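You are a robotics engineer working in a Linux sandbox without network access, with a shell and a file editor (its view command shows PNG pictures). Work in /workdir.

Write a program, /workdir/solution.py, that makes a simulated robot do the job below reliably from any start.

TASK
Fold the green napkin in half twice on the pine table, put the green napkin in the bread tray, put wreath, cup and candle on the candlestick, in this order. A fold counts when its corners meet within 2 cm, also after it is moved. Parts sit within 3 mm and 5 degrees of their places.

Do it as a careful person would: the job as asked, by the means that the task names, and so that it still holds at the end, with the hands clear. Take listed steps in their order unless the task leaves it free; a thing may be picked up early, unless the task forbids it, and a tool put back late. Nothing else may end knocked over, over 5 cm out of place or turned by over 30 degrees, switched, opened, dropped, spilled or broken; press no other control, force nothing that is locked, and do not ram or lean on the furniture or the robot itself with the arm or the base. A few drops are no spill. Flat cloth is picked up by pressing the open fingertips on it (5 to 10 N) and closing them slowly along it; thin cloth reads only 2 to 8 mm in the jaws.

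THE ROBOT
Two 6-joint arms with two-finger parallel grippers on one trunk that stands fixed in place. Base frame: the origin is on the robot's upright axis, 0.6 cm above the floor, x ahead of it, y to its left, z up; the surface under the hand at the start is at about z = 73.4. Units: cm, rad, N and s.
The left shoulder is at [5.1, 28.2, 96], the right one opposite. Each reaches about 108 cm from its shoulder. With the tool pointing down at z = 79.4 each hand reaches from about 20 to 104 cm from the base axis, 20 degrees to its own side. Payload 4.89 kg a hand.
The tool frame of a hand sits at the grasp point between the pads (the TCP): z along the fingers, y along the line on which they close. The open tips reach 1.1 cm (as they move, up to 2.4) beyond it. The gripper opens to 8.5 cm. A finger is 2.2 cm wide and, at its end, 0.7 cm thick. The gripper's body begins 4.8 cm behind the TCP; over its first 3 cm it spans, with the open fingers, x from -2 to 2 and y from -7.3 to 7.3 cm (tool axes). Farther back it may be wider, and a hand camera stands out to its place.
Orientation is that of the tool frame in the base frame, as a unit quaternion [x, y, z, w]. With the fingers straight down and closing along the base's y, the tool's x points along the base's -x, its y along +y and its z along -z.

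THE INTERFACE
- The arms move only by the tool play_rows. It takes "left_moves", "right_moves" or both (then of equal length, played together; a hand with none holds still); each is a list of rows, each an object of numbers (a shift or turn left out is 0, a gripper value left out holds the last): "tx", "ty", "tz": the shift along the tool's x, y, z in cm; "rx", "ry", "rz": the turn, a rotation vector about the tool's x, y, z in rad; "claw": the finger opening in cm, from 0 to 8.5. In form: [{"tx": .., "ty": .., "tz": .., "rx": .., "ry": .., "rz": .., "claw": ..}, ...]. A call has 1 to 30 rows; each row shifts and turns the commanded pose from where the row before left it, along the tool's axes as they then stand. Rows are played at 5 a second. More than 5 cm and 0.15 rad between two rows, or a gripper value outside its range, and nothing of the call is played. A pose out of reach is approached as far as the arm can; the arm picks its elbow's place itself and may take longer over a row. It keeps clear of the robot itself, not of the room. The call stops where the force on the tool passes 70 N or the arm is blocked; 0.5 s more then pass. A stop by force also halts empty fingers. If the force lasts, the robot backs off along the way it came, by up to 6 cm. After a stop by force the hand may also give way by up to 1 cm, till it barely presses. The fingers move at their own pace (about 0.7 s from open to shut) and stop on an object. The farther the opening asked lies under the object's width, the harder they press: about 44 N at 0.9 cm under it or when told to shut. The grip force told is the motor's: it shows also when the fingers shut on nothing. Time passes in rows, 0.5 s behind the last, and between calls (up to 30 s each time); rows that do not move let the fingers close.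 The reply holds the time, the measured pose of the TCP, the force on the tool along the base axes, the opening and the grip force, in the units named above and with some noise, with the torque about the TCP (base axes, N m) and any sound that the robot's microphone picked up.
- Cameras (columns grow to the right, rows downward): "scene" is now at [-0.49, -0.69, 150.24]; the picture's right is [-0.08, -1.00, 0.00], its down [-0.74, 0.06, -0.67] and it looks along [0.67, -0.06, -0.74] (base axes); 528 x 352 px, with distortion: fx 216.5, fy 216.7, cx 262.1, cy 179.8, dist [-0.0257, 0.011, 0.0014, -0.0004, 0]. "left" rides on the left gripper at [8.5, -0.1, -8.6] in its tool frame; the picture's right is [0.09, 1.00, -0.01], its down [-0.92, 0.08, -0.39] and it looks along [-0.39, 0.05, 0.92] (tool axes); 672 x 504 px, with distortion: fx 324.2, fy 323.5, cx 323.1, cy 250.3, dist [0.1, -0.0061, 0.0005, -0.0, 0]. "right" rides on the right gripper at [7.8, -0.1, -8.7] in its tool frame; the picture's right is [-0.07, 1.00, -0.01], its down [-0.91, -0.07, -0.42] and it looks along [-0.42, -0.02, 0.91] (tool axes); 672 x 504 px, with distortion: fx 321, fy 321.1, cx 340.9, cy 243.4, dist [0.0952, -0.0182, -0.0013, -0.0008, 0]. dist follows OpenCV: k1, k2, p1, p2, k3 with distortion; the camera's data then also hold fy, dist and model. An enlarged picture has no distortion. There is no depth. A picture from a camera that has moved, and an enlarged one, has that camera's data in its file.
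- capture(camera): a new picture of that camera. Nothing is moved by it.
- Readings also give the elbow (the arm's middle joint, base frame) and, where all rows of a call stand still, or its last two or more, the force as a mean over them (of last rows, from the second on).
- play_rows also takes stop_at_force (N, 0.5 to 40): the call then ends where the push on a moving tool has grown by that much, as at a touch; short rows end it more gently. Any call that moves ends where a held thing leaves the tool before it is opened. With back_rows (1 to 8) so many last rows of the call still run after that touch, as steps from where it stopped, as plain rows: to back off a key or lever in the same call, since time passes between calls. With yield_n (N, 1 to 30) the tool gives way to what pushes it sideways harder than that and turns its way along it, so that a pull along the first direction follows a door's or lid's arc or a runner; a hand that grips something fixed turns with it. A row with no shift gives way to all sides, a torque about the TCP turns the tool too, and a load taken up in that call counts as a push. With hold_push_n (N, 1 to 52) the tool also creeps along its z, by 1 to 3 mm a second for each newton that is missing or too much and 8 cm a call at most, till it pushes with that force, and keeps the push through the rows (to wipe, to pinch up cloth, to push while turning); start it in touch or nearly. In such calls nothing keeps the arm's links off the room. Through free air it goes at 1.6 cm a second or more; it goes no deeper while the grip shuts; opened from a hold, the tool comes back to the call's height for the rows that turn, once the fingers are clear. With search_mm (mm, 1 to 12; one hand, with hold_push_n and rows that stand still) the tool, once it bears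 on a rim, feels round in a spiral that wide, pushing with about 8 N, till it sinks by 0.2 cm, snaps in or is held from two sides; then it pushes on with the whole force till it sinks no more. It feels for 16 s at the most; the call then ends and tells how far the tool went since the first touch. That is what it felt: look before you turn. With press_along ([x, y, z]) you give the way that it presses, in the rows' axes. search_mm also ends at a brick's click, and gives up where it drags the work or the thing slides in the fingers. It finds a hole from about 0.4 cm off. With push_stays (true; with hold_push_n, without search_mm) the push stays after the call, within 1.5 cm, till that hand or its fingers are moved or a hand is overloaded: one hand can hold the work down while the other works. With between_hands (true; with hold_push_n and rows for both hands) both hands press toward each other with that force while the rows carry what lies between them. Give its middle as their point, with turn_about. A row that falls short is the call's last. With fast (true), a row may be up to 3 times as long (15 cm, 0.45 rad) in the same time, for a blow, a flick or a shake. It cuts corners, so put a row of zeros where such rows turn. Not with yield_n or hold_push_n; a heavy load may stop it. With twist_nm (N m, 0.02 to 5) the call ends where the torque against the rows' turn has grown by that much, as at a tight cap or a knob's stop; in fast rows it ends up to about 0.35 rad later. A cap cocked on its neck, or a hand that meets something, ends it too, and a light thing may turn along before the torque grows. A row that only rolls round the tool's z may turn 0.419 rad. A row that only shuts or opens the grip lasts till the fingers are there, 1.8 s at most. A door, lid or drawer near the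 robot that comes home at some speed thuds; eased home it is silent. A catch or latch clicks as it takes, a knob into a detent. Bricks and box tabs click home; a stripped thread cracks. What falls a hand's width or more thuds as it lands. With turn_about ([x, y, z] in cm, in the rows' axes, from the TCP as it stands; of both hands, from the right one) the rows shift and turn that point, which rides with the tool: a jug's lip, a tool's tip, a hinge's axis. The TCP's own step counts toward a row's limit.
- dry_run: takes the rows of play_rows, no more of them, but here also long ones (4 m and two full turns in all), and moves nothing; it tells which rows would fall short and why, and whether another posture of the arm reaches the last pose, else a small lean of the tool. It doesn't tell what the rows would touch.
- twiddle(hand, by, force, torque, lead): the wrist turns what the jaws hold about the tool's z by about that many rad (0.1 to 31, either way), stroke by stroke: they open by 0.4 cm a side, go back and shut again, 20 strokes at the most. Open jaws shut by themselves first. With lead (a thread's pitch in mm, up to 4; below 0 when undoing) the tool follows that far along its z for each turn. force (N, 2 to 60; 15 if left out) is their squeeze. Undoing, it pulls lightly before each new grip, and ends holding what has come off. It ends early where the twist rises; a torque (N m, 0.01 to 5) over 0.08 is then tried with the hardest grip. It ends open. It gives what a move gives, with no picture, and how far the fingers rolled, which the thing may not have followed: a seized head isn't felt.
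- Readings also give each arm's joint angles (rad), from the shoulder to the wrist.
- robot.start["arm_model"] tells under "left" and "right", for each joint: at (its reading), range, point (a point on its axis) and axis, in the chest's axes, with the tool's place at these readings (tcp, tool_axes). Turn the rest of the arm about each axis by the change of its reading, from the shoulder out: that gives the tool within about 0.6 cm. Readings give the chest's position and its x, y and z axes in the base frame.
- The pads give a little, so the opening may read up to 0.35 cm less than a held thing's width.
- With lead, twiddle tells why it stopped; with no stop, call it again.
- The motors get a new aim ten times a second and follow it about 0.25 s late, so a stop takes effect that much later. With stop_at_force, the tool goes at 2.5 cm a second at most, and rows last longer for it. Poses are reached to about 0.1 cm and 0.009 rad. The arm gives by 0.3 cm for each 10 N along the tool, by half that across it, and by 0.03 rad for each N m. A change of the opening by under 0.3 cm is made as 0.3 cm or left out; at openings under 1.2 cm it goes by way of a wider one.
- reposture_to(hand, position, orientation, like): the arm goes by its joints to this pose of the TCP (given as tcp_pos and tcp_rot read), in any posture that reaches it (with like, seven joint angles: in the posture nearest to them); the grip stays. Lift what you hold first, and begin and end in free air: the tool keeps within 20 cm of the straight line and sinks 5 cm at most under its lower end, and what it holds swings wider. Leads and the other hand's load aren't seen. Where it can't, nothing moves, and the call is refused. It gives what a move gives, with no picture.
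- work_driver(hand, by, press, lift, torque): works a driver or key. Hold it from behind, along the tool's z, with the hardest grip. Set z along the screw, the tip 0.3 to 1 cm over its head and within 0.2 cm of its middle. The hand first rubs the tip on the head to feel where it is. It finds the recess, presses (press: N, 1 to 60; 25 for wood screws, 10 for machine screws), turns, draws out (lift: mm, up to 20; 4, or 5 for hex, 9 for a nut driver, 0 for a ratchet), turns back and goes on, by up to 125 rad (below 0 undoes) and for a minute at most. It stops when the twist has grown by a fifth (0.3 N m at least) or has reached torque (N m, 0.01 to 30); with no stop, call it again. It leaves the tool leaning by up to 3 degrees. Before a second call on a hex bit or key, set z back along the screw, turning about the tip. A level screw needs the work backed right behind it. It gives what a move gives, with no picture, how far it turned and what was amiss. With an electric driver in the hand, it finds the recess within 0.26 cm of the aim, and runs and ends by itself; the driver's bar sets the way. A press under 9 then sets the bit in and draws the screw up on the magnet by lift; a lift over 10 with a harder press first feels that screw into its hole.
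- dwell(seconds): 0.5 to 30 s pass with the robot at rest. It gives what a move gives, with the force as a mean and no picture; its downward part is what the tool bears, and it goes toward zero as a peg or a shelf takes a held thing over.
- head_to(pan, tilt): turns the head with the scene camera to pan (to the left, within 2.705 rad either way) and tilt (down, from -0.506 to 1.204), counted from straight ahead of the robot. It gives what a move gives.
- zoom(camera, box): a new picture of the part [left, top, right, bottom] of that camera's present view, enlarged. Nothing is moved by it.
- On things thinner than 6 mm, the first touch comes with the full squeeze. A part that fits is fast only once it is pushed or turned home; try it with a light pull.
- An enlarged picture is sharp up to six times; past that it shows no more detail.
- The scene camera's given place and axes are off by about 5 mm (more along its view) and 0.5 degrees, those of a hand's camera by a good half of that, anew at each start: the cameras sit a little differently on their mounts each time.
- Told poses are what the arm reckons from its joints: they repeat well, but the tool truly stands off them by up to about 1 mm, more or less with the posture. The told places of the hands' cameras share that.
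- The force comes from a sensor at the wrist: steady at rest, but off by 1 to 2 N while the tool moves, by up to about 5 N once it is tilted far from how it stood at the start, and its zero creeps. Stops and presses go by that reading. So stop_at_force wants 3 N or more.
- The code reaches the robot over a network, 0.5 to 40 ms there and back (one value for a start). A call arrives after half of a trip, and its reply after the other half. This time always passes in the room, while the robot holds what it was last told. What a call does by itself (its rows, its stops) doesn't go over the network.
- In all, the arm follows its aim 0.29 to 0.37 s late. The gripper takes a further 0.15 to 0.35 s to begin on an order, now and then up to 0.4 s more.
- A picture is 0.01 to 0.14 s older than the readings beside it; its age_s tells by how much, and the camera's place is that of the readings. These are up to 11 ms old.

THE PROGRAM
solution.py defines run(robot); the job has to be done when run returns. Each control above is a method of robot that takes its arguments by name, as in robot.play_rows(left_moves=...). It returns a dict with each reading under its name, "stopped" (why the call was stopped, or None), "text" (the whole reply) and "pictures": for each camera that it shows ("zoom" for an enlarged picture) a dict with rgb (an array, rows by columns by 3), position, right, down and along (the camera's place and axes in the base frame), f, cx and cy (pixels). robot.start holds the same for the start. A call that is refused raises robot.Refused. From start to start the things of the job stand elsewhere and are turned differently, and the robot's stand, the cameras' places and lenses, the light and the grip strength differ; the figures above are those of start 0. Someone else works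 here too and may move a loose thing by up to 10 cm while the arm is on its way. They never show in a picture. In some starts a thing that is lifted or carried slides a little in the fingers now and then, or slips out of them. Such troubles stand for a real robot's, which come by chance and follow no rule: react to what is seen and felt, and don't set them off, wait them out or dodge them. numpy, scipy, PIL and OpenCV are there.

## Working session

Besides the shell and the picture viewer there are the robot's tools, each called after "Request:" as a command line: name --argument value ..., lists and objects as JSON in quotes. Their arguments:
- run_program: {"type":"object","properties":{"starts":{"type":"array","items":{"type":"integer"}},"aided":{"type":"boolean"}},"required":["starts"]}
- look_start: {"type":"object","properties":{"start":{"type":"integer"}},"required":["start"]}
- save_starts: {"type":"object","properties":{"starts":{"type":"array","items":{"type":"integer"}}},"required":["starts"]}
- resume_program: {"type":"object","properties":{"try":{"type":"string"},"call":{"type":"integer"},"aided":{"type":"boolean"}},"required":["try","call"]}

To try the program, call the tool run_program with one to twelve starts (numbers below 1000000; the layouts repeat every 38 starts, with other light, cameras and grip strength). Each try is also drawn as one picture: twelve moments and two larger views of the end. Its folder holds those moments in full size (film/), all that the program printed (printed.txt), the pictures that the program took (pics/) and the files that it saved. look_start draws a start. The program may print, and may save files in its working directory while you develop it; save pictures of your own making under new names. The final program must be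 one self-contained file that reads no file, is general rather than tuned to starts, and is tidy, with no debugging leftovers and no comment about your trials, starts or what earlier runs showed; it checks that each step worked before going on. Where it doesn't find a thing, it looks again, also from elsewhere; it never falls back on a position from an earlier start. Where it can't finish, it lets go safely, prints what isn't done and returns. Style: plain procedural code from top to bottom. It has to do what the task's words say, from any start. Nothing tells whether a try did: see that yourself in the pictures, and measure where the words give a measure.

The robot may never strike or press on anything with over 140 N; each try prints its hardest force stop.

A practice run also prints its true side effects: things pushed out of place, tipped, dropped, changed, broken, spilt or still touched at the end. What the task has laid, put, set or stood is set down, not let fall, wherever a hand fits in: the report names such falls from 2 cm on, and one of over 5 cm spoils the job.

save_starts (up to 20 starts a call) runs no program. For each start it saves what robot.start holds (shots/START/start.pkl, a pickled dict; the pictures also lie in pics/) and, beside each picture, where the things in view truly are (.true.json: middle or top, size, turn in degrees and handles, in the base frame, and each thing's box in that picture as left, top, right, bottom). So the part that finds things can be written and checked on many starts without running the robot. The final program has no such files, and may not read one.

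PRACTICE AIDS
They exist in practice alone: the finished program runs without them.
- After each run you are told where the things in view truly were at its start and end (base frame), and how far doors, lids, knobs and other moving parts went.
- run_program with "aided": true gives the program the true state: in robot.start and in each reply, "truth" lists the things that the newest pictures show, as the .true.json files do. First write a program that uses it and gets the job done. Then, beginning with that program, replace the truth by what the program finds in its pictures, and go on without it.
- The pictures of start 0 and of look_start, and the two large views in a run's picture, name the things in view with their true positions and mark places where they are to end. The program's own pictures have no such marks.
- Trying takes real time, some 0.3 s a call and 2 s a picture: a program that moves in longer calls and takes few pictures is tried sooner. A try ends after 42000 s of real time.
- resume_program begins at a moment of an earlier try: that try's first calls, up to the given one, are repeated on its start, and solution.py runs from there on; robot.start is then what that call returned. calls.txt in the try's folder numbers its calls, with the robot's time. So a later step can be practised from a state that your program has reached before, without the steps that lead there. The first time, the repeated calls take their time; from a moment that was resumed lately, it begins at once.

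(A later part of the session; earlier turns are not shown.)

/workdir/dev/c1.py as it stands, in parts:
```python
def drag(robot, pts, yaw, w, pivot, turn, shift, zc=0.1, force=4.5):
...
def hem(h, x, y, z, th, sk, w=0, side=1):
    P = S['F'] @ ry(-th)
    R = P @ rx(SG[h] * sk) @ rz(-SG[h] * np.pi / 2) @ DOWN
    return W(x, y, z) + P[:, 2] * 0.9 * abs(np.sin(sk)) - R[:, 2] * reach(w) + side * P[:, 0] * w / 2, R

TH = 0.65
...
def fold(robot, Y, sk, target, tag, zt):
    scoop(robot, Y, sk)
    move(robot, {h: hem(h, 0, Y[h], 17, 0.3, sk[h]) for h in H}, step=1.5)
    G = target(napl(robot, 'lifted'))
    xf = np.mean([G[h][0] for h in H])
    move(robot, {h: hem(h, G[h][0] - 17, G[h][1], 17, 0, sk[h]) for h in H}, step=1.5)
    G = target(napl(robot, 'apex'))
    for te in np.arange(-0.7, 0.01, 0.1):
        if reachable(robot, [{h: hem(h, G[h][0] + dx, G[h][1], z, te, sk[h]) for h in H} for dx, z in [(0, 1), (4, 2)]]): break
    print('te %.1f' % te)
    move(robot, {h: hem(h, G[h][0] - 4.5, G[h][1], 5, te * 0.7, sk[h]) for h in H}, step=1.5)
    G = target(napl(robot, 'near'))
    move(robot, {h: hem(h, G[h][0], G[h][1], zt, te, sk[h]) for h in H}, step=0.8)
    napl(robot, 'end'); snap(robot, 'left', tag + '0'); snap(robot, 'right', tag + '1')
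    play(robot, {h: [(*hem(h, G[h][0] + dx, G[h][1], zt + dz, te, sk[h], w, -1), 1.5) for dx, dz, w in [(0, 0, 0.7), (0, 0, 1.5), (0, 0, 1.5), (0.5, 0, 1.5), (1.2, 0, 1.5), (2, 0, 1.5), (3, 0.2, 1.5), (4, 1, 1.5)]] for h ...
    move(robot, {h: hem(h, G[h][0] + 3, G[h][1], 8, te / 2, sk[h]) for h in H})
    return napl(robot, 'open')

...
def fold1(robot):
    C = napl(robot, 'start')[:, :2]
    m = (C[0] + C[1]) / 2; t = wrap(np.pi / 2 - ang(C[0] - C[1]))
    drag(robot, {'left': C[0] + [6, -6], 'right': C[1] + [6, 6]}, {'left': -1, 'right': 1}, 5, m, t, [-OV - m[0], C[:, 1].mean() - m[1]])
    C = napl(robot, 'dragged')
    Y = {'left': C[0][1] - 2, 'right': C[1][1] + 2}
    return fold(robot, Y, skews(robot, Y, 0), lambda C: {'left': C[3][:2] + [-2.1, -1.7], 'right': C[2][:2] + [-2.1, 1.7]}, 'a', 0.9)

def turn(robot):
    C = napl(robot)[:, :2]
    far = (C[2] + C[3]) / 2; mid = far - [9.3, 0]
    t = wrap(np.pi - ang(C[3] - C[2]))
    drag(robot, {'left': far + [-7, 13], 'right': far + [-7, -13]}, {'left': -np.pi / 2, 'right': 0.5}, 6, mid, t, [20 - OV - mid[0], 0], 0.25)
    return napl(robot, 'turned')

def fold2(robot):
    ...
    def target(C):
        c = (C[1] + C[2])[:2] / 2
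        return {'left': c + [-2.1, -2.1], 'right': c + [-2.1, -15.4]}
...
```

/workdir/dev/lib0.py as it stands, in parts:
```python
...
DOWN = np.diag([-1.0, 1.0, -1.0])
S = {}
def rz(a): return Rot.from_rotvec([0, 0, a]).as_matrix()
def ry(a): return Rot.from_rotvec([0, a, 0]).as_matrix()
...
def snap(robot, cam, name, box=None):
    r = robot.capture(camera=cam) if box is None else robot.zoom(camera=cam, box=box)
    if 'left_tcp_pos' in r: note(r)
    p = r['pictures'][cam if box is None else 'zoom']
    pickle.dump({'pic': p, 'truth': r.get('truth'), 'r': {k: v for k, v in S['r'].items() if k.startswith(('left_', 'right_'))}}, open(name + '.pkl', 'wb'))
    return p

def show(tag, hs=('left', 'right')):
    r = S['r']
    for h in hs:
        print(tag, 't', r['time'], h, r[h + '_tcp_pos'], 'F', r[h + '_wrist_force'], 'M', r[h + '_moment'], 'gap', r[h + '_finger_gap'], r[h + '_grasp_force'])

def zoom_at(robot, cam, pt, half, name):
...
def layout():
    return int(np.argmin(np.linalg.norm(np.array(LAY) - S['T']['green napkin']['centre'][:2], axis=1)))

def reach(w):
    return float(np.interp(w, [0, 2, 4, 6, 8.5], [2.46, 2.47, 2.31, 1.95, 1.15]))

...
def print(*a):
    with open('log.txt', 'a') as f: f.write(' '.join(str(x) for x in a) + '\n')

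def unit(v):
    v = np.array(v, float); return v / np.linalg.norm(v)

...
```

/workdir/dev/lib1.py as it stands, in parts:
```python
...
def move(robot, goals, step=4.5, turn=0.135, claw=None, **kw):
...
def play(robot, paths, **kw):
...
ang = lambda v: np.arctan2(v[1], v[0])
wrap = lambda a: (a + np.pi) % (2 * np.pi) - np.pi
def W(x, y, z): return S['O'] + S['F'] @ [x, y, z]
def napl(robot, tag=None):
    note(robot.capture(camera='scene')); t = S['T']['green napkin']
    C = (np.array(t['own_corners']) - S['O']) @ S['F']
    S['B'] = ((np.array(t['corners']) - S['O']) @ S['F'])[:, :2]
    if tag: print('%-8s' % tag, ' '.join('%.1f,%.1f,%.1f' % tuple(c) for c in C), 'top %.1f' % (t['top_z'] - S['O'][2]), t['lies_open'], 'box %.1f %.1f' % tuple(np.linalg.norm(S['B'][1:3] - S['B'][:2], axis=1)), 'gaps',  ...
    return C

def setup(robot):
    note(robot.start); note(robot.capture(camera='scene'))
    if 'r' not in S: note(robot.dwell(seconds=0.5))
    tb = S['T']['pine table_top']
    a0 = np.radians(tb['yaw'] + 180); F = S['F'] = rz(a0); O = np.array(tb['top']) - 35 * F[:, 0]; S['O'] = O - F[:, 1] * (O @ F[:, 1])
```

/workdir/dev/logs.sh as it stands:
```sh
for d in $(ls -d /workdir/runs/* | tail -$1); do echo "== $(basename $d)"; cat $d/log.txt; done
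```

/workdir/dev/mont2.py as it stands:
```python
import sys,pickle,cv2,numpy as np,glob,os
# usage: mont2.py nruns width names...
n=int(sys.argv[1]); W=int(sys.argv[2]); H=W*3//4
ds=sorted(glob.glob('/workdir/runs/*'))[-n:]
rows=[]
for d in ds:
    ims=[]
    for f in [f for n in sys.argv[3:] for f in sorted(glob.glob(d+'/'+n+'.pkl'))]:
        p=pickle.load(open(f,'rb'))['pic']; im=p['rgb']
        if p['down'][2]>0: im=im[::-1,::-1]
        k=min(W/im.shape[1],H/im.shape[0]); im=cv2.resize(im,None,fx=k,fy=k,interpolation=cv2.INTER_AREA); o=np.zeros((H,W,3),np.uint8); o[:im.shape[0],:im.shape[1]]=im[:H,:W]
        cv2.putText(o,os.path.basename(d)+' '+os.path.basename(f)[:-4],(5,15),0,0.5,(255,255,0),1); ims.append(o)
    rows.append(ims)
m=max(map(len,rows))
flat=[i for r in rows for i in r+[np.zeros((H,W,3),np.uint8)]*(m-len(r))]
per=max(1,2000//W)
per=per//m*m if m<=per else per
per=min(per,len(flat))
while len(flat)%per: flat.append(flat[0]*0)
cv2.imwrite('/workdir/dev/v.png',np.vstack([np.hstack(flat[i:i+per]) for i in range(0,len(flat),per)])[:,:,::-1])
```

Request:
run_program --starts '[10,19,2]' --aided true

```text
start 10: the program ran to its end; ended at 71 s after 64 calls; force stops 0; side effects: none; picture: runs/014_start10/film.png
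truly, at the start (base frame, cm): green napkin middle [63.7, 0.3, 74.1], its own corners [[43.5, 20.0, 74.1], [43.9, -19.9, 74.1], [83.9, -19.5, 74.1], [83.5, 20.5, 74.1]], 100% lying open; pine table top [71.1, -51.1, 74.1], turned -180.0 degrees; bread tray top [65.4, -37.8, 74.7], turned -85.0 degrees; brass candlestick middle [85.3, 33.8, 78.7], turned -99.0 degrees; leaf wreath middle [57.7, 35.7, 74.8], turned -79.0 degrees; drip cup middle [53.8, 23.9, 74.8], turned -99.0 degrees; red candle middle [45.7, 30.3, 75.3], turned 59.0 degrees; candle rest middle [45.9, 31.2, 74.6], turned -73.0 degrees; bread tray middle [65.4, -37.8, 75.3], turned -85.0 degrees
truly, at the end (base frame, cm): green napkin middle [54.7, -1.6, 74.3], its own corners [[63.4, 6.2, 74.7], [64.1, 5.7, 74.1], [64.2, 9.8, 74.1], [62.3, 9.3, 74.1]], 29% lying open; bread tray top [65.4, -37.8, 74.7], turned -85.0 degrees; brass candlestick middle [85.3, 33.8, 78.7], turned -99.0 degrees; leaf wreath middle [57.7, 35.7, 74.8], turned -79.0 degrees; drip cup middle [53.8, 23.9, 74.8], turned -99.0 degrees; red candle middle [45.7, 30.3, 75.3], turned 59.0 degrees; candle rest middle [45.9, 31.2, 74.6], turned -73.0 degrees; bread tray middle [65.4, -37.8, 75.3], turned -85.0 degrees

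start 19: the program ran to its end; ended at 69 s after 70 calls; force stops 0; side effects: none; picture: runs/014_start19/film.png
truly, at the start (base frame, cm): green napkin middle [71.9, -10.3, 73.3], its own corners [[50.6, 8.3, 73.3], [53.4, -31.6, 73.3], [93.3, -28.8, 73.3], [90.5, 11.1, 73.3]], 100% lying open; pine table top [83.1, -60.3, 73.2], turned -180.0 degrees; bread tray top [64.4, -49.1, 73.9], turned -88.0 degrees; brass candlestick middle [93.3, 25.7, 78.1], turned -135.0 degrees; leaf wreath middle [72.6, 26.0, 74.0], turned -111.0 degrees; drip cup middle [73.5, 15.5, 74.0], turned -85.0 degrees; red candle middle [54.1, 23.1, 74.6], turned 71.0 degrees; candle rest middle [54.8, 24.2, 73.8], turned -60.0 degrees; bread tray middle [64.4, -49.1, 74.6], turned -88.0 degrees
truly, at the end (base frame, cm): green napkin middle [67.4, -11.4, 73.5], its own corners [[75.5, -3.5, 73.4], [76.6, -3.5, 73.3], [76.7, 0.4, 73.3], [75.3, -0.3, 74.1]], 29% lying open; bread tray top [64.4, -49.1, 73.9], turned -88.0 degrees; leaf wreath middle [72.6, 26.0, 74.0], turned -111.0 degrees; red candle middle [54.1, 23.1, 74.6], turned 71.0 degrees; candle rest middle [54.8, 24.2, 73.8], turned -60.0 degrees; bread tray middle [64.4, -49.1, 74.6], turned -88.0 degrees

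start 2: the program ran to its end; ended at 71 s after 67 calls; force stops 0; side effects: none; picture: runs/014_start2/film.png
truly, at the start (base frame, cm): green napkin middle [56.6, -6.2, 74.6], its own corners [[37.3, 14.5, 74.6], [35.9, -25.5, 74.6], [75.9, -26.9, 74.6], [77.3, 13.1, 74.6]], 100% lying open; pine table top [68.8, -56.2, 74.6], turned 180.0 degrees; bread tray top [60.9, -41.1, 75.2], turned -98.0 degrees; brass candlestick middle [78.9, 25.1, 79.4], turned 0.0 degrees; leaf wreath middle [50.8, 29.5, 75.3], turned 59.0 degrees; drip cup middle [65.1, 21.8, 75.3], turned -69.0 degrees; red candle middle [40.9, 24.0, 76.0], turned 95.0 degrees; bread tray middle [60.9, -41.1, 75.9], turned -98.0 degrees; candle rest middle [40.9, 24.4, 75.1], turned -85.0 degrees; door lever middle [106.4, 55.4, 102.6], turned to -0.0 degrees (shut 0.0, open 40.0)
truly, at the end (base frame, cm): green napkin middle [52.5, -6.7, 75.0], its own corners [[61.8, 2.0, 74.7], [61.2, 2.7, 74.6], [62.1, 2.9, 74.6], [60.9, 3.1, 74.6]], 25% lying open; leaf wreath middle [50.8, 29.5, 75.3], turned 59.0 degrees; red candle middle [40.9, 24.0, 76.0], turned 95.0 degrees; candle rest middle [40.9, 24.4, 75.1], turned -85.0 degrees; bread tray middle [60.9, -41.1, 75.9], turned -98.0 degrees
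truly, parts that move: door lever turns from 0 (shut) to 40 (open) degrees: -0 at the start, -0 to -0 on the way, -0 at the end
```

```bash
cd /workdir/dev; sh logs.sh 3; python3 mont2.py 3 330 'a*' 'b*' 'c*' 'd*'
```

```text
== 014_start10
start    7.4,20.0,0.0 7.8,-19.9,0.0 47.8,-19.5,0.0 47.4,20.5,0.0 top 0.0 1.0 box 40.0 40.0 gaps 8.52 8.52
dragged  -1.9,20.3,-0.3 -1.8,-19.7,-0.4 38.1,-19.7,0.0 38.0,20.3,0.0 top 0.0 1.0 box 39.9 40.0 gaps 5.04 5.04
sk {'left': 0.0, 'right': 0.0}
closed   -1.0,19.5,2.1 -0.9,-19.0,2.0 38.2,-19.6,0.0 38.0,20.4,0.0 top 2.1 1.0 box 39.1 40.0 gaps 0.15 0.15
lifted   -0.7,19.5,19.0 -0.6,-19.0,18.6 28.6,-19.5,0.0 28.5,20.5,0.0 top 19.0 0.77 box 29.2 40.0 gaps 0.15 0.15
apex     9.4,20.1,19.0 9.5,-19.1,18.7 28.5,-19.5,0.0 28.6,20.5,0.0 top 19.0 0.55 box 20.8 40.0 gaps 0.15 0.15
te -0.7
near     23.0,20.1,6.8 22.7,-19.1,6.6 29.3,-19.5,0.0 29.6,20.5,0.0 top 6.8 0.55 box 21.6 40.0 gaps 0.15 0.15
end      28.8,20.1,2.5 28.4,-19.0,2.3 33.2,-19.5,0.0 33.5,20.5,0.0 top 2.5 0.56 box 21.5 40.0 gaps 0.15 0.15
open     29.6,20.2,0.2 29.1,-18.8,0.0 33.2,-19.4,0.0 33.5,20.5,0.0 top 1.1 0.56 box 21.4 39.9 gaps 1.44 1.44
turned   -1.4,7.0,0.2 37.4,5.5,0.0 38.1,9.5,0.0 -0.6,10.7,0.0 top 1.1 0.55 box 21.4 38.7 gaps 6.0 6.0
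sk {'left': -0.15, 'right': -0.15}
closed   -0.7,7.2,1.7 37.4,5.1,0.0 38.2,9.1,0.0 0.0,10.5,0.6 top 2.8 0.54 box 21.4 38.2 gaps 0.15 0.15
lifted   -0.4,7.2,18.4 27.8,5.5,0.0 28.4,9.5,0.0 0.0,10.5,17.2 top 19.5 0.41 box 21.4 28.4 gaps 0.15 0.15
apex     9.1,6.1,18.5 27.3,5.7,0.0 27.7,9.8,0.0 9.4,9.3,17.2 top 19.7 0.31 box 21.0 21.4 gaps 0.15 0.15
te -0.7
near     21.6,6.2,6.3 27.6,5.7,0.0 27.7,9.8,0.0 21.3,9.5,5.0 top 7.4 0.3 box 21.1 21.4 gaps 0.15 0.15
end      26.4,6.3,2.3 28.0,5.7,0.0 28.1,9.8,0.0 25.6,9.6,1.3 top 3.1 0.28 box 19.8 21.4 gaps 0.15 0.15
open     27.3,6.2,0.6 28.0,5.7,0.0 28.1,9.8,0.0 26.2,9.3,0.0 top 1.5 0.29 box 19.8 21.4 gaps 1.47 1.47
== 014_start19
start    2.5,8.3,0.1 5.3,-31.6,0.1 45.2,-28.8,0.1 42.4,11.1,0.1 top 0.1 1.0 box 40.0 40.0 gaps 8.52 8.52
dragged  -1.9,9.7,-0.4 -1.9,-30.3,-0.3 38.1,-30.2,0.1 38.0,9.8,0.1 top 0.1 1.0 box 40.0 40.0 gaps 5.04 5.04
sk {'left': 0.0, 'right': 0.0}
closed   -1.2,9.2,2.4 -0.9,-29.6,2.1 38.0,-29.8,0.1 37.4,10.2,0.1 top 2.4 1.0 box 38.9 40.0 gaps 0.16 0.16
lifted   -0.6,9.3,19.0 -0.7,-29.5,18.9 28.3,-30.1,0.1 28.1,9.9,0.1 top 19.0 0.76 box 29.0 40.0 gaps 0.16 0.16
apex     9.0,9.7,19.3 9.3,-29.6,18.9 28.1,-30.1,0.1 28.2,9.9,0.1 top 19.3 0.54 box 21.1 40.0 gaps 0.16 0.16
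te -0.5
near     22.3,9.7,7.1 22.2,-29.8,7.0 29.3,-30.0,0.1 29.3,10.0,0.1 top 7.1 0.58 box 21.7 40.0 gaps 0.16 0.16
end      28.3,9.8,2.9 28.2,-29.5,2.7 33.5,-29.8,0.1 33.5,10.2,0.1 top 2.9 0.57 box 21.6 40.0 gaps 0.16 0.16
SHORT ['left hand out of reach, approached as far as the arm can: row 8 (row 8: joint 3 at its end (1 is at the shoulder); short by 0.7 cm and 0.0 rad)']
open     29.9,9.8,0.1 29.7,-29.1,0.1 33.5,-29.7,0.1 33.5,10.2,0.1 top 0.5 0.56 box 21.6 39.9 gaps 1.48 1.48
turned   -1.5,-3.8,-0.2 37.4,-4.3,0.1 37.9,-0.5,0.1 -1.3,-0.5,-0.1 top 0.6 0.55 box 40.0 21.6 gaps 6.0 6.0
sk {'left': -0.15, 'right': -0.15}
closed   -0.5,-4.1,1.4 37.7,-4.3,0.1 38.1,-0.5,0.1 -0.7,-0.7,1.2 top 2.1 0.54 box 39.6 21.6 gaps 0.16 0.16
lifted   -0.3,-4.1,18.2 27.8,-3.7,0.1 28.1,0.2,0.1 -0.5,-0.7,18.2 top 18.9 0.41 box 29.8 21.6 gaps 0.16 0.16
apex     8.9,-3.5,18.1 27.9,-3.8,0.1 28.3,0.1,0.1 8.7,-0.2,18.1 top 18.9 0.33 box 21.9 21.6 gaps 0.16 0.16
te -0.3
near     21.7,-3.5,6.1 27.9,-3.8,0.1 28.3,0.1,0.1 21.4,-0.2,6.2 top 7.0 0.31 box 20.5 21.6 gaps 0.16 0.16
end      26.3,-3.5,2.1 28.5,-3.5,0.1 28.6,0.5,0.1 26.6,-0.2,2.1 top 3.0 0.28 box 19.8 21.6 gaps 0.16 0.16
open     27.4,-3.5,0.2 28.5,-3.5,0.1 28.6,0.4,0.1 27.2,-0.3,0.9 top 1.6 0.29 box 19.9 21.6 gaps 1.48 1.48
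== 014_start2
start    3.5,14.5,0.0 2.1,-25.5,0.0 42.1,-26.9,0.0 43.5,13.1,0.0 top 0.0 1.0 box 40.0 40.0 gaps 8.51 8.51
dragged  -1.6,13.9,-0.5 -2.0,-26.1,-0.4 38.0,-26.4,0.0 38.3,13.6,0.0 top 0.0 1.0 box 40.0 40.0 gaps 5.05 5.05
sk {'left': 0.0, 'right': 0.3}
closed   -0.9,13.5,2.1 -1.4,-25.4,2.7 37.3,-27.2,0.0 38.4,12.8,0.0 top 2.7 1.0 box 40.0 39.3 gaps 0.13 0.17
lifted   -0.6,13.5,18.8 -0.7,-25.6,19.6 28.1,-26.5,0.0 27.9,13.5,0.0 top 19.6 0.75 box 28.8 40.0 gaps 0.13 0.17
apex     8.9,13.3,19.0 9.1,-26.3,19.9 28.2,-26.5,0.0 27.7,13.5,0.0 top 19.9 0.54 box 20.3 40.0 gaps 0.13 0.17
te -0.7
near     22.0,13.4,6.7 22.8,-26.2,7.5 28.2,-26.5,0.0 27.7,13.5,0.0 top 7.5 0.53 box 20.0 40.0 gaps 0.13 0.17
end      26.8,13.4,2.3 28.0,-26.3,3.0 29.3,-26.7,0.0 28.9,13.3,0.0 top 3.0 0.52 box 19.7 40.0 gaps 0.13 0.17
open     27.4,13.8,0.0 29.5,-25.1,0.0 29.5,-26.4,0.0 28.8,13.6,0.0 top 1.1 0.52 box 19.7 40.0 gaps 1.52 1.45
turned   -2.0,1.5,-0.3 36.9,2.7,0.0 38.2,2.7,0.0 -1.8,2.9,-0.4 top 1.0 0.51 box 39.6 19.4 gaps 6.04 5.97
sk {'left': -0.15, 'right': -0.15}
closed   -1.1,1.6,2.5 36.1,2.2,0.0 37.4,2.3,0.0 -0.8,2.5,2.1 top 2.7 0.5 box 37.6 19.4 gaps 0.17 0.17
lifted   -0.6,1.6,19.0 26.4,2.7,0.0 27.7,2.8,0.0 -0.5,2.6,18.6 top 19.2 0.37 box 28.7 19.5 gaps 0.17 0.17
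apex     8.1,2.3,19.2 26.8,2.6,0.0 28.0,2.6,0.0 8.1,3.3,18.8 top 19.4 0.28 box 19.4 21.5 gaps 0.17 0.17
te -0.7
near     21.9,2.2,6.9 27.1,2.5,0.0 28.0,2.6,0.0 21.7,3.2,6.7 top 7.2 0.27 box 19.6 19.4 gaps 0.17 0.17
end      26.9,2.2,2.7 27.5,2.6,0.0 28.3,2.9,0.0 26.7,3.2,2.5 top 3.6 0.25 box 17.7 19.5 gaps 0.17 0.17
open     28.0,2.0,0.1 27.4,2.7,0.0 28.3,2.9,0.0 27.1,3.1,0.0 top 3.3 0.25 box 17.9 19.5 gaps 1.49 1.49
```

View /workdir/dev/v.png

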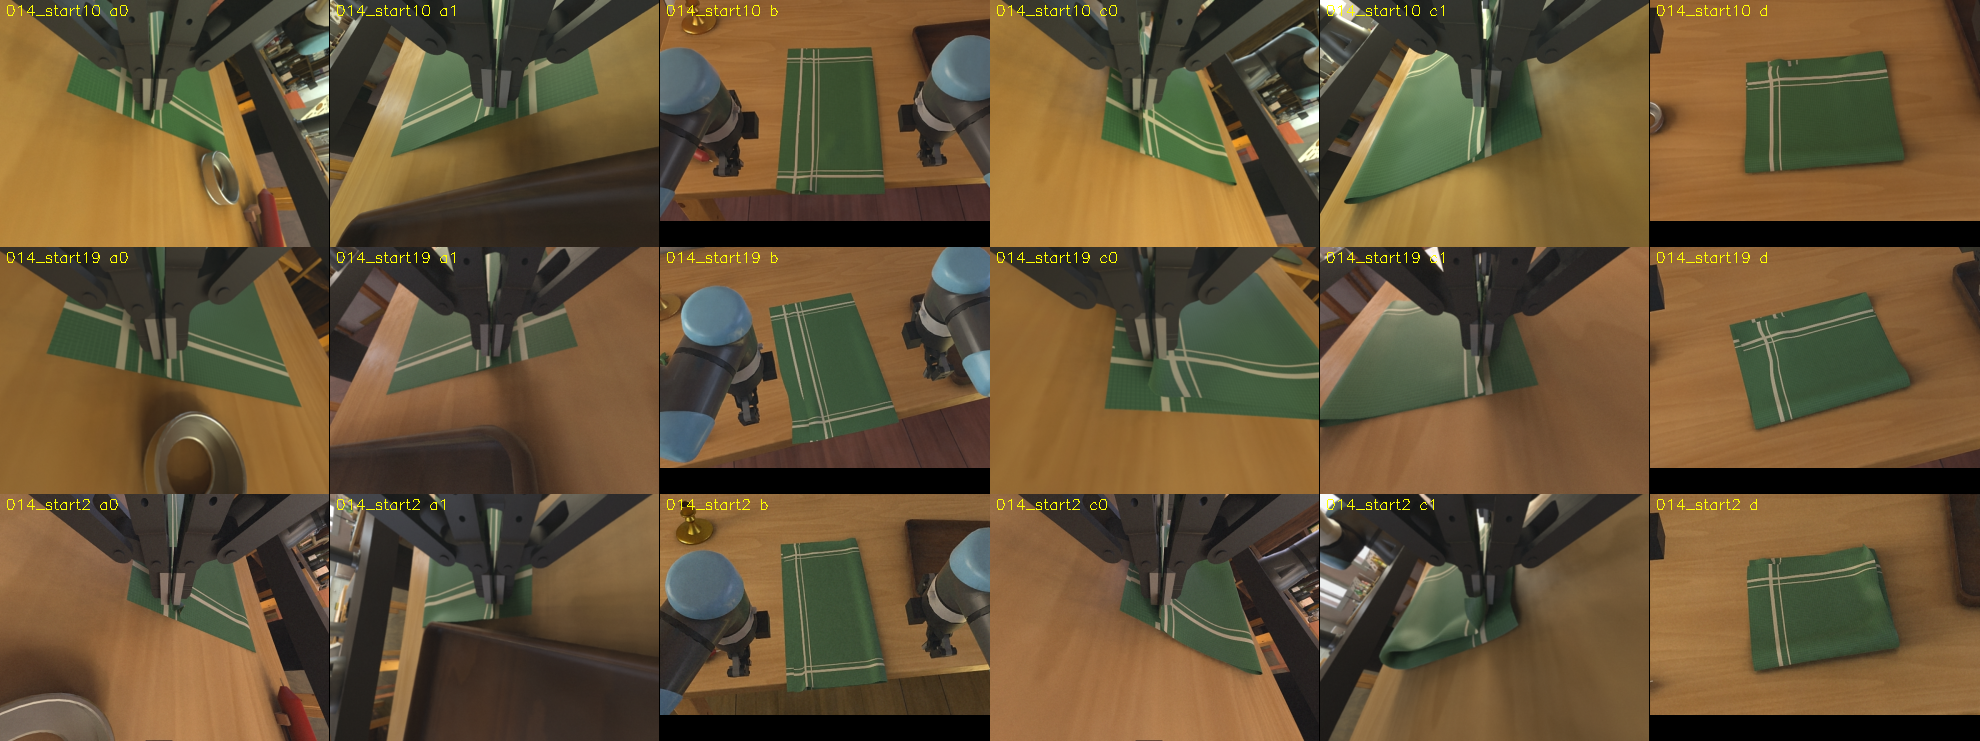

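```bash
cd /workdir/dev; python3 - <<'EOF'
s=open('c1.py').read()
s=s.replace("""hem(h, G[h][0] - 17, G[h][1], 17, 0, sk[h])""","""hem(h, G[h][0] - 16.4, G[h][1], V['apex'], 0, sk[h])""")
s=s.replace("""    G = target(napl(robot, 'lifted'))
""","""    G = target(napl(robot))
    move(robot, {h: hem(h, G[h][0] - 20, G[h][1], 17.5, 0.1, sk[h]) for h in H}, step=1.5)
""")
s=s.replace("napl(robot, 'near')","napl(robot)").replace("napl(robot, 'start')","napl(robot)").replace("napl(robot, 'dragged')","napl(robot)")
s=s.replace("Y = {'left': C[0][1] - 2, 'right': C[1][1] + 2}","Y = {'left': C[0][1] - V['grip'], 'right': C[1][1] + V['grip']}")
s=s.replace("C[3][:2] + [-2.1, -1.7]","C[3][:2] + [-2.1, 0.75 - V['grip']]").replace("C[2][:2] + [-2.1, 1.7]","C[2][:2] + [-2.1, V['grip'] - 0.75]")
s=s.replace("snap(robot, 'left', tag + '0'); ","")
s+='''
def corner(h, c, x, z, th, yaw, w=0, side=1):
    P = S['F'] @ rz(yaw) @ ry(-th)
    R = P @ rz(-SG[h] * np.pi / 2) @ DOWN
    return W(*(np.array([*c, 0]) + rz(yaw) @ [x, 0, z])) - R[:, 2] * reach(w) + side * P[:, 0] * w / 2, R

def carry(robot):
    h = 'right'
    C = napl(robot)[:, :2]; c = C.mean(0); m = S['B'].mean(0); d = unit(m - c)
    move(robot, {'left': hem('left', 10, m[1] + 32, 20, 0, 0)})
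    t = wrap(-ang(d))
    drag(robot, {h: c + 9.5 * d}, {h: np.pi / 2 - t}, 7, m, t, [np.linalg.norm(m - c) - 3.0 - m[0], 0], 0.5)
    C = napl(robot, 'corner'); c = [0, C[:, 1].mean()]
    at = lambda x, z, w: {h: corner(h, c, x, z, TH, 0, w)}
    move(robot, at(-4.4, 6, 8), claw=8); zoom_at(robot, 'scene', W(10, c[1], 0), 16, 'd')
    move(robot, at(-4.4, -3.4, 8), step=2.5)
    move(robot, at(-0.6, -3.4, 8), step=1)
    move(robot, at(-0.6, 0.5, 8), step=0.7)
    play(robot, {h: [(*at(-0.6 + 0.1 * k, 0.5, 8 - k)[h], 8 - k) for k in (1, 2, 3, 4, 5, 6, 8, 8, 8, 8)]})
    napl(robot, 'closed')
    move(robot, {h: corner(h, c, 8, 30, 0.2, 0)}, step=2)
    napl(robot, 'hang')
    tr = S['T']['bread tray']; tc = ((np.array(tr['centre']) - S['O']) @ S['F'])[:2]
    yaw = (np.radians(tr['yaw']) - ang(S['F'][:, 0]) + np.pi / 4) % (np.pi / 2) - np.pi / 2
    move(robot, {h: corner(h, tc, 14, 30, 0.1, yaw)}, step=2.5); robot.dwell(seconds=1)
    zoom_at(robot, 'scene', W(*tc, 14), 26, 'e')
    move(robot, {h: corner(h, tc, 14, 26, 0.1, yaw)}, step=1.5)
    move(robot, {h: corner(h, tc, -8.5, 4.5, 0.55, yaw)}, step=1.5)
    move(robot, {h: corner(h, tc, -10.5, 1.6, 0.55, yaw)}, step=0.8)
    napl(robot, 'laid'); show('laid', [h])
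    play(robot, {h: [(*corner(h, tc, -10.5 - dx, 1.6 + dz, 0.55, yaw, w), 1.5) for dx, dz, w in [(0, 0, 0.7), (0, 0, 1.5), (0, 0, 1.5), (0.5, 0, 1.5), (1.2, 0, 1.5), (2, 0.2, 1.5), (3, 0.8, 1.5), (4, 2, 1.5), (5, 5, 1.5)]]})
    move(robot, {h: corner(h, tc, -25, 20, 0, yaw)})
    napl(robot, 'done'); print('off centre', (S['B'].mean(0) - tc).round(1))
    move(robot, {h: corner(h, [10, tc[1] + 35], 0, 30, 0, 0)})
    zoom_at(robot, 'scene', W(*tc, 0), 18, 'f')
'''
open('c1.py','w').write(s)
EOF
cat > e12.py <<'EOF'

V = {}
def run(robot):
    setup(robot)
    V.update({10: dict(apex=18.7, grip=2.0), 19: dict(apex=19.7, grip=2.0), 4: dict(apex=19.2, grip=1.2)}[layout()]); print(V)
    fold1(robot); turn(robot); fold2(robot); carry(robot)
EOF
cat lib0.py lib1.py c1.py e12.py > ../solution.py
```

```text
(no output)
```

Request:
run_program --starts '[10,19,4]' --aided true

```text
start 10: the program ran to its end; ended at 119 s after 92 calls; force stops 0; side effects: none; picture: runs/015_start10/film.png
truly, at the start (base frame, cm): green napkin middle [63.7, 0.3, 74.1], its own corners [[43.5, 20.0, 74.1], [43.9, -19.9, 74.1], [83.9, -19.5, 74.1], [83.5, 20.5, 74.1]], 100% lying open; pine table top [71.1, -51.1, 74.1], turned -180.0 degrees; bread tray top [65.4, -37.8, 74.7], turned -85.0 degrees; brass candlestick middle [85.3, 33.8, 78.7], turned -99.0 degrees; leaf wreath middle [57.7, 35.7, 74.8], turned -79.0 degrees; drip cup middle [53.8, 23.9, 74.8], turned -99.0 degrees; red candle middle [45.7, 30.3, 75.3], turned 59.0 degrees; candle rest middle [45.9, 31.2, 74.6], turned -73.0 degrees; bread tray middle [65.4, -37.8, 75.3], turned -85.0 degrees
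truly, at the end (base frame, cm): green napkin middle [62.9, -36.3, 75.4], its own corners [[55.0, -28.5, 76.3], [54.8, -28.0, 76.4], [54.6, -28.5, 75.7], [53.4, -31.2, 75.7]], 23% lying open; pine table top [71.1, -51.1, 74.1], turned -180.0 degrees; bread tray top [65.4, -37.8, 74.7], turned -85.0 degrees; brass candlestick middle [85.3, 33.8, 78.7], turned -99.0 degrees; leaf wreath middle [57.7, 35.7, 74.8], turned -79.0 degrees; drip cup middle [53.8, 23.9, 74.8], turned -99.0 degrees; red candle middle [45.7, 30.3, 75.3], turned 59.0 degrees; candle rest middle [45.9, 31.2, 74.6], turned -73.0 degrees

start 19: the program ran to its end; ended at 121 s after 98 calls; force stops 0; side effects: none; picture: runs/015_start19/film.png
truly, at the start (base frame, cm): green napkin middle [71.9, -10.3, 73.3], its own corners [[50.6, 8.3, 73.3], [53.4, -31.6, 73.3], [93.3, -28.8, 73.3], [90.5, 11.1, 73.3]], 100% lying open; pine table top [83.1, -60.3, 73.2], turned -180.0 degrees; bread tray top [64.4, -49.1, 73.9], turned -88.0 degrees; brass candlestick middle [93.3, 25.7, 78.1], turned -135.0 degrees; leaf wreath middle [72.6, 26.0, 74.0], turned -111.0 degrees; drip cup middle [73.5, 15.5, 74.0], turned -85.0 degrees; red candle middle [54.1, 23.1, 74.6], turned 71.0 degrees; candle rest middle [54.8, 24.2, 73.8], turned -60.0 degrees; bread tray middle [64.4, -49.1, 74.6], turned -88.0 degrees
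truly, at the end (base frame, cm): green napkin middle [61.0, -47.8, 74.7], its own corners [[54.3, -40.0, 74.2], [54.9, -38.5, 74.8], [54.1, -39.0, 74.2], [52.4, -40.5, 74.2]], 23% lying open; pine table top [83.1, -60.3, 73.2], turned -180.0 degrees; bread tray top [64.4, -49.1, 73.9], turned -88.0 degrees; brass candlestick middle [93.3, 25.7, 78.1], turned -135.0 degrees; leaf wreath middle [72.6, 26.0, 74.0], turned -111.0 degrees; drip cup middle [73.5, 15.5, 74.0], turned -85.0 degrees; red candle middle [54.1, 23.1, 74.6], turned 71.0 degrees; candle rest middle [54.8, 24.2, 73.8], turned -60.0 degrees

start 4: the program ran to its end; ended at 120 s after 93 calls; force stops 0; side effects: none; picture: runs/015_start4/film.png
truly, at the start (base frame, cm): green napkin middle [62.1, -0.1, 73.4], its own corners [[42.8, 20.6, 73.4], [41.4, -19.4, 73.4], [81.4, -20.8, 73.4], [82.8, 19.2, 73.4]], 100% lying open; pine table top [72.6, -49.8, 73.4], turned -178.0 degrees; bread tray top [61.0, -36.7, 74.0], turned -81.0 degrees; brass candlestick middle [83.7, 31.3, 78.3], turned 24.0 degrees; leaf wreath middle [59.7, 28.1, 74.2], turned 120.0 degrees; drip cup middle [70.2, 39.7, 74.2], turned -25.0 degrees; red candle middle [45.4, 30.3, 74.8], turned 101.0 degrees; candle rest middle [45.3, 30.7, 73.9], turned -79.0 degrees; bread tray middle [61.0, -36.7, 74.7], turned -81.0 degrees
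truly, at the end (base frame, cm): green napkin middle [58.3, -35.8, 74.6], its own corners [[51.0, -28.0, 76.5], [50.8, -28.9, 76.0], [49.7, -28.6, 75.8], [48.8, -29.1, 76.5]], 24% lying open; pine table top [72.6, -49.8, 73.4], turned -178.0 degrees; bread tray top [61.0, -36.7, 74.0], turned -81.0 degrees; brass candlestick middle [83.7, 31.3, 78.3], turned 24.0 degrees; leaf wreath middle [59.7, 28.1, 74.2], turned 120.0 degrees; drip cup middle [70.2, 39.7, 74.2], turned -25.0 degrees; red candle middle [45.4, 30.3, 74.8], turned 101.0 degrees; candle rest middle [45.3, 30.7, 73.9], turned -79.0 degrees
```

```bash
cd /workdir/dev; sh logs.sh 3; python3 mont2.py 3 330 'a*' 'b*' 'c*' 'd*' 'e*' 'f*'
```

```text
== 015_start10
{'apex': 18.7, 'grip': 2.0}
sk {'left': 0.0, 'right': 0.0}
closed   -1.0,19.8,2.1 -1.0,-19.0,2.0 38.1,-19.7,0.0 38.1,20.3,0.0 top 2.1 1.0 box 39.1 40.0 gaps 0.15 0.15
apex     10.1,20.3,20.6 10.2,-19.9,20.6 28.6,-19.9,0.0 28.7,20.1,0.0 top 20.6 0.51 box 19.1 40.0 gaps 0.15 0.15
te -0.7
end      27.8,20.4,2.2 27.7,-19.9,2.3 29.9,-19.9,0.0 30.1,20.1,0.0 top 2.3 0.53 box 20.0 40.0 gaps 0.15 0.15
open     28.5,20.6,0.3 29.2,-18.6,0.0 30.0,-19.6,0.0 29.9,20.4,0.0 top 1.0 0.52 box 19.7 40.0 gaps 1.44 1.44
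turned   -2.0,8.6,-0.4 37.0,8.6,0.0 38.0,9.3,0.0 -0.9,9.8,-0.1 top 1.0 0.51 box 40.0 19.6 gaps 6.03 6.0
sk {'left': -0.15, 'right': -0.15}
closed   -1.2,8.4,2.4 36.3,8.1,0.0 37.3,8.9,0.0 -0.3,9.5,1.2 top 3.0 0.5 box 19.7 37.6 gaps 0.15 0.15
apex     8.5,8.4,20.9 26.4,8.5,0.0 27.3,9.4,0.0 8.4,9.4,19.0 top 21.6 0.27 box 20.3 19.8 gaps 0.15 0.15
te -0.7
end      26.3,8.3,2.8 27.4,8.7,0.0 27.7,9.9,0.0 24.8,9.2,1.1 top 4.0 0.25 box 18.2 19.8 gaps 0.15 0.21
open     27.2,8.4,0.2 27.4,8.7,0.0 27.7,9.9,0.0 24.9,9.4,0.3 top 3.7 0.26 box 18.5 19.8 gaps 1.47 1.47
corner   -2.7,0.9,-0.1 -3.1,0.8,-0.3 -4.1,0.4,-1.0 -2.2,-1.7,0.3 top 3.7 0.26 box 19.5 18.5 gaps 1.47 7.05
closed   -1.8,0.7,3.4 -2.0,0.8,3.6 -1.8,0.3,3.3 -1.4,-2.0,3.0 top 3.6 0.25 box 19.5 18.7 gaps 1.47 0.24
hang     7.4,0.8,33.1 7.3,0.8,33.3 7.4,0.3,33.0 7.5,-1.9,32.5 top 33.3 0.07 box 25.2 5.0 gaps 1.47 0.21
laid     20.2,-29.5,4.5 20.2,-29.3,4.7 20.0,-29.8,4.4 18.6,-31.8,4.0 top 4.7 0.23 box 19.3 16.6 gaps 1.47 0.21
laid t 113.1 right [56.32, -30.28, 77.81] F [0.9, -2.6, 1.5] M [0.32, 0.17, 0.1] gap 0.21 23.8
done     18.9,-28.5,2.2 18.7,-28.0,2.3 18.5,-28.5,1.6 17.3,-31.2,1.6 top 4.6 0.23 box 19.4 16.7 gaps 1.47 1.53
off centre [-2.2  2.1]
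== 015_start19
{'apex': 19.7, 'grip': 2.0}
sk {'left': 0.0, 'right': 0.0}
closed   -1.3,9.2,2.7 -1.0,-29.6,2.1 37.9,-29.8,0.1 37.3,10.2,0.1 top 2.7 1.0 box 38.9 40.0 gaps 0.16 0.16
apex     9.7,9.7,21.7 9.7,-30.3,21.8 28.1,-30.3,0.1 28.1,9.7,0.1 top 21.8 0.49 box 18.4 40.0 gaps 0.16 0.16
te -0.5
end      26.8,9.8,2.4 27.0,-30.4,2.7 30.9,-30.0,0.1 30.4,10.0,0.1 top 2.7 0.51 box 20.0 40.0 gaps 0.16 0.16
open     28.4,9.8,0.2 29.1,-28.9,0.1 30.9,-29.5,0.1 30.2,10.3,0.1 top 2.0 0.53 box 19.5 39.8 gaps 1.48 1.48
turned   -1.2,-2.0,0.1 37.5,-2.3,0.1 38.2,-0.6,0.1 -1.6,-0.1,-0.1 top 2.0 0.51 box 39.9 19.5 gaps 6.0 6.0
sk {'left': -0.15, 'right': -0.15}
closed   -0.5,-1.7,1.4 37.6,-1.8,0.1 38.5,-0.3,0.1 -0.9,-0.3,1.2 top 2.9 0.51 box 39.4 19.1 gaps 0.16 0.16
apex     9.7,-0.8,20.8 28.1,-1.2,0.1 28.9,0.2,0.1 9.5,0.6,21.0 top 21.7 0.27 box 19.4 19.1 gaps 0.16 0.16
te -0.3
end      26.8,-1.0,2.0 29.7,-1.8,0.1 30.0,0.0,0.1 26.8,0.5,2.3 top 2.9 0.25 box 19.6 20.0 gaps 0.16 0.16
open     28.1,-1.2,0.6 29.7,-1.8,0.1 30.0,0.0,0.1 28.0,0.4,1.1 top 2.9 0.26 box 19.6 20.0 gaps 1.48 1.48
corner   -2.1,-9.1,0.5 -2.7,-7.5,0.0 -4.1,-8.5,-0.4 -3.1,-10.3,1.1 top 2.9 0.26 box 19.9 19.1 gaps 1.48 7.0
closed   -1.3,-9.2,2.8 -1.6,-7.3,3.2 -1.8,-8.5,3.4 -2.2,-10.5,3.8 top 3.8 0.25 box 19.9 19.5 gaps 1.48 0.2
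hang     7.6,-9.2,32.3 7.5,-7.3,32.7 7.4,-8.5,33.0 7.3,-10.5,33.5 top 33.5 0.07 box 1.6 25.2 gaps 1.48 0.2
laid     7.4,-41.2,3.8 8.5,-39.6,4.2 7.6,-40.4,4.4 6.0,-41.7,4.9 top 5.7 0.22 box 15.2 14.7 gaps 1.48 0.2
laid t 114.3 right [55.79, -41.03, 76.82] F [0.4, 0.7, 1.0] M [-0.1, 0.07, -0.02] gap 0.2 20.7
done     6.2,-40.0,1.0 6.8,-38.5,1.6 6.0,-39.0,1.0 4.3,-40.5,1.0 top 5.6 0.23 box 15.3 19.4 gaps 1.48 1.52
off centre [-3.1  0.9]
== 015_start4
{'apex': 19.2, 'grip': 1.2}
sk {'left': 0.0, 'right': 0.1}
closed   -0.6,17.5,1.7 -1.0,-21.1,2.1 37.4,-23.0,0.0 38.2,17.0,0.0 top 2.1 1.0 box 38.5 40.0 gaps 0.15 0.15
apex     10.1,17.5,20.6 9.6,-22.7,21.2 28.4,-23.0,0.0 27.9,17.1,0.0 top 21.2 0.48 box 18.8 40.0 gaps 0.15 0.15
te -0.7
end      26.6,17.5,1.9 27.5,-22.7,2.4 30.9,-22.9,0.0 30.3,17.0,0.0 top 2.5 0.52 box 19.9 40.0 gaps 0.15 0.15
open     27.9,17.4,0.1 29.4,-20.8,0.1 31.0,-22.4,0.0 29.9,17.4,0.0 top 1.7 0.52 box 19.4 39.9 gaps 1.45 1.45
turned   -1.7,4.6,-0.3 36.5,5.2,0.5 38.3,6.7,0.0 -1.6,6.8,-0.2 top 1.8 0.51 box 39.8 19.4 gaps 6.04 6.0
sk {'left': -0.15, 'right': -0.15}
closed   -1.3,4.7,2.7 34.9,7.1,0.1 37.1,8.2,0.0 -1.3,6.3,1.8 top 2.8 0.49 box 38.6 18.5 gaps 0.15 0.15
apex     8.2,7.4,21.8 26.7,7.1,0.1 28.7,8.0,0.0 8.3,9.0,21.1 top 21.9 0.27 box 18.8 20.3 gaps 0.15 0.15
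te -0.7
end      27.4,6.5,3.0 27.4,6.3,0.6 28.7,8.0,0.0 27.6,8.0,2.2 top 3.1 0.25 box 19.6 18.9 gaps 0.15 0.15
open     28.7,6.4,0.2 27.5,6.4,0.1 28.7,8.1,0.0 28.4,7.9,0.1 top 2.4 0.25 box 19.7 19.0 gaps 1.48 1.48
corner   -2.9,0.8,0.2 -2.0,-0.1,0.0 -3.9,-0.5,-0.6 -3.5,-0.6,-0.4 top 2.4 0.26 box 19.9 18.5 gaps 1.48 7.0
closed   -1.9,0.7,3.3 -1.2,-0.0,2.5 -1.8,-0.5,3.2 -2.4,-1.0,3.9 top 3.9 0.24 box 20.0 19.1 gaps 1.48 0.2
hang     7.5,0.7,33.2 7.7,-0.1,32.2 7.6,-0.6,33.0 7.4,-1.0,33.9 top 33.9 0.09 box 2.8 25.9 gaps 1.48 0.2
laid     14.8,-30.7,4.3 14.8,-31.5,3.6 14.1,-31.6,4.3 13.3,-31.7,5.2 top 5.2 0.23 box 19.1 18.4 gaps 1.48 0.2
laid t 114.2 right [51.51, -29.82, 77.13] F [-0.2, 1.7, -0.4] M [-0.2, 0.0, -0.06] gap 0.2 30.9
done     14.2,-29.8,3.1 13.9,-30.7,2.6 12.9,-30.3,2.4 11.9,-30.8,3.1 top 4.0 0.24 box 19.1 18.5 gaps 1.48 1.51
off centre [-2.5  0.8]
```

View /workdir/dev/v.png

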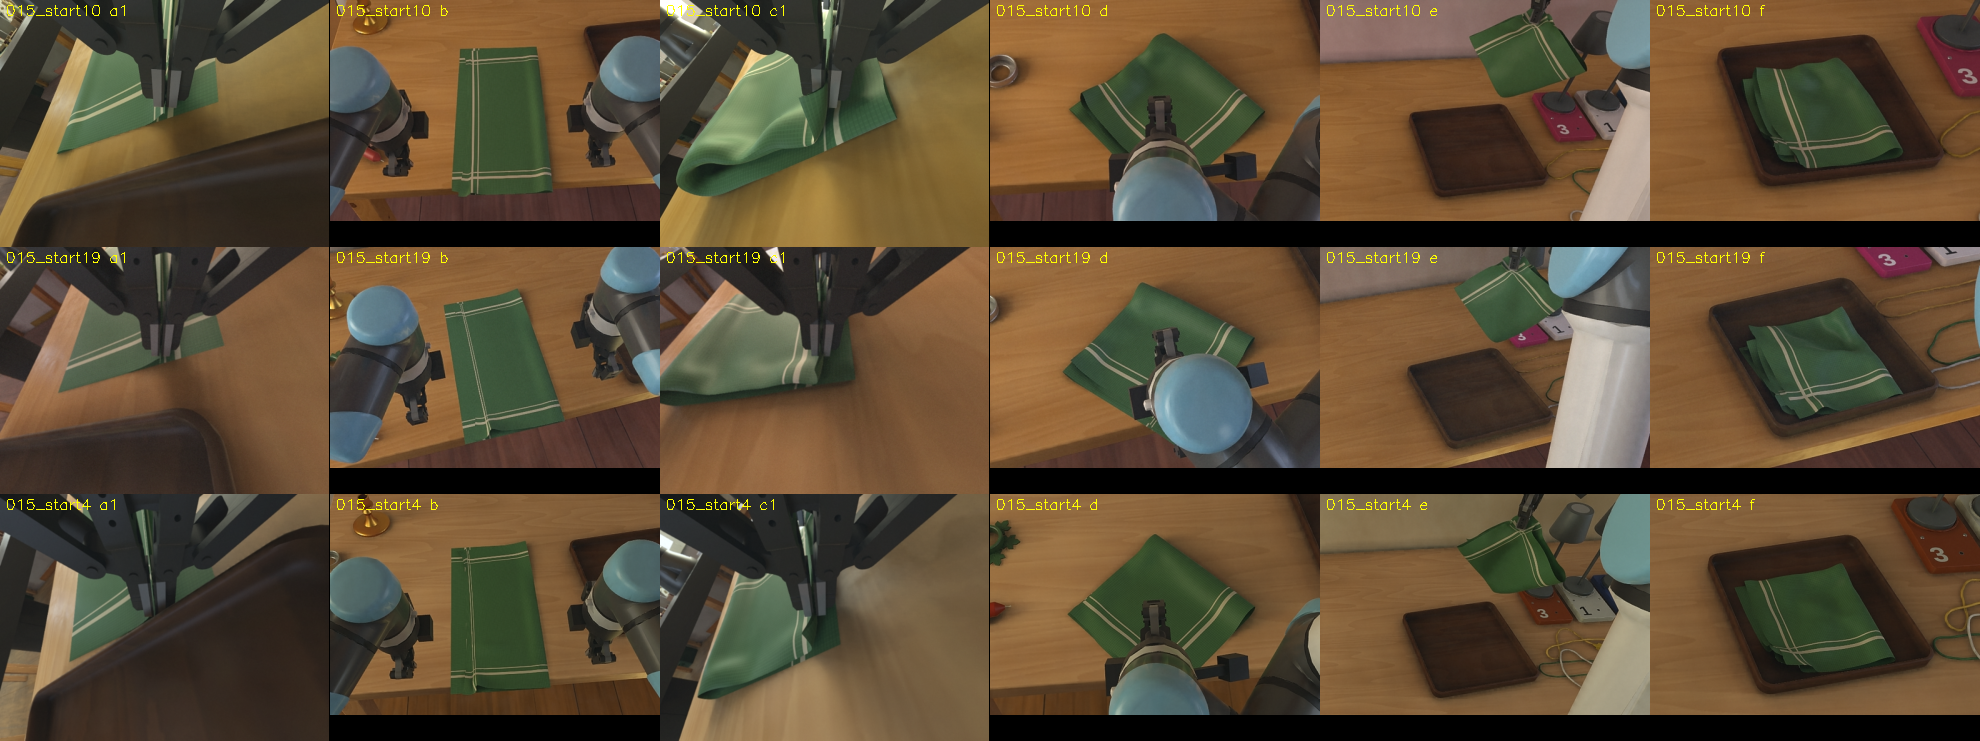

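```bash
cd /workdir/dev; python3 - <<'EOF'
import pickle,cv2,numpy as np
ims=[]
for d in ['015_start10','015_start4','015_start19']:
    D=pickle.load(open(f'../runs/{d}/b.pkl','rb')); p=D['pic']; im=p['rgb'].copy()
    t=[x for x in D['truth'] if x['name']=='green napkin'][0]
    row=[]
    for k in (2,3):
        def pr(q):
            v=np.array(q)-p['position']; z=v@p['along']; return np.array([p['cx']+p['f']*(v@p['right'])/z,p['cy']+p['f']*(v@p['down'])/z])
        u=pr(t['own_corners'][k]).astype(int)+[-25,-30 if k==2 else -70]
        c=cv2.resize(im[u[1]:u[1]+100,u[0]:u[0]+140],None,fx=4,fy=4,interpolation=cv2.INTER_CUBIC)
        for j in range(4): cv2.circle(c,tuple(((pr(t['own_corners'][j])-u)*4).astype(int).tolist()),3,(255,0,0) if j<2 else (0,0,255),-1)
        row.append(c)
    ims.append(np.vstack(row))
cv2.imwrite('v.png',np.clip(np.hstack(ims)[:,:,::-1]*1.4,0,255).astype(np.uint8))
EOF
```

```text
(no output)
```

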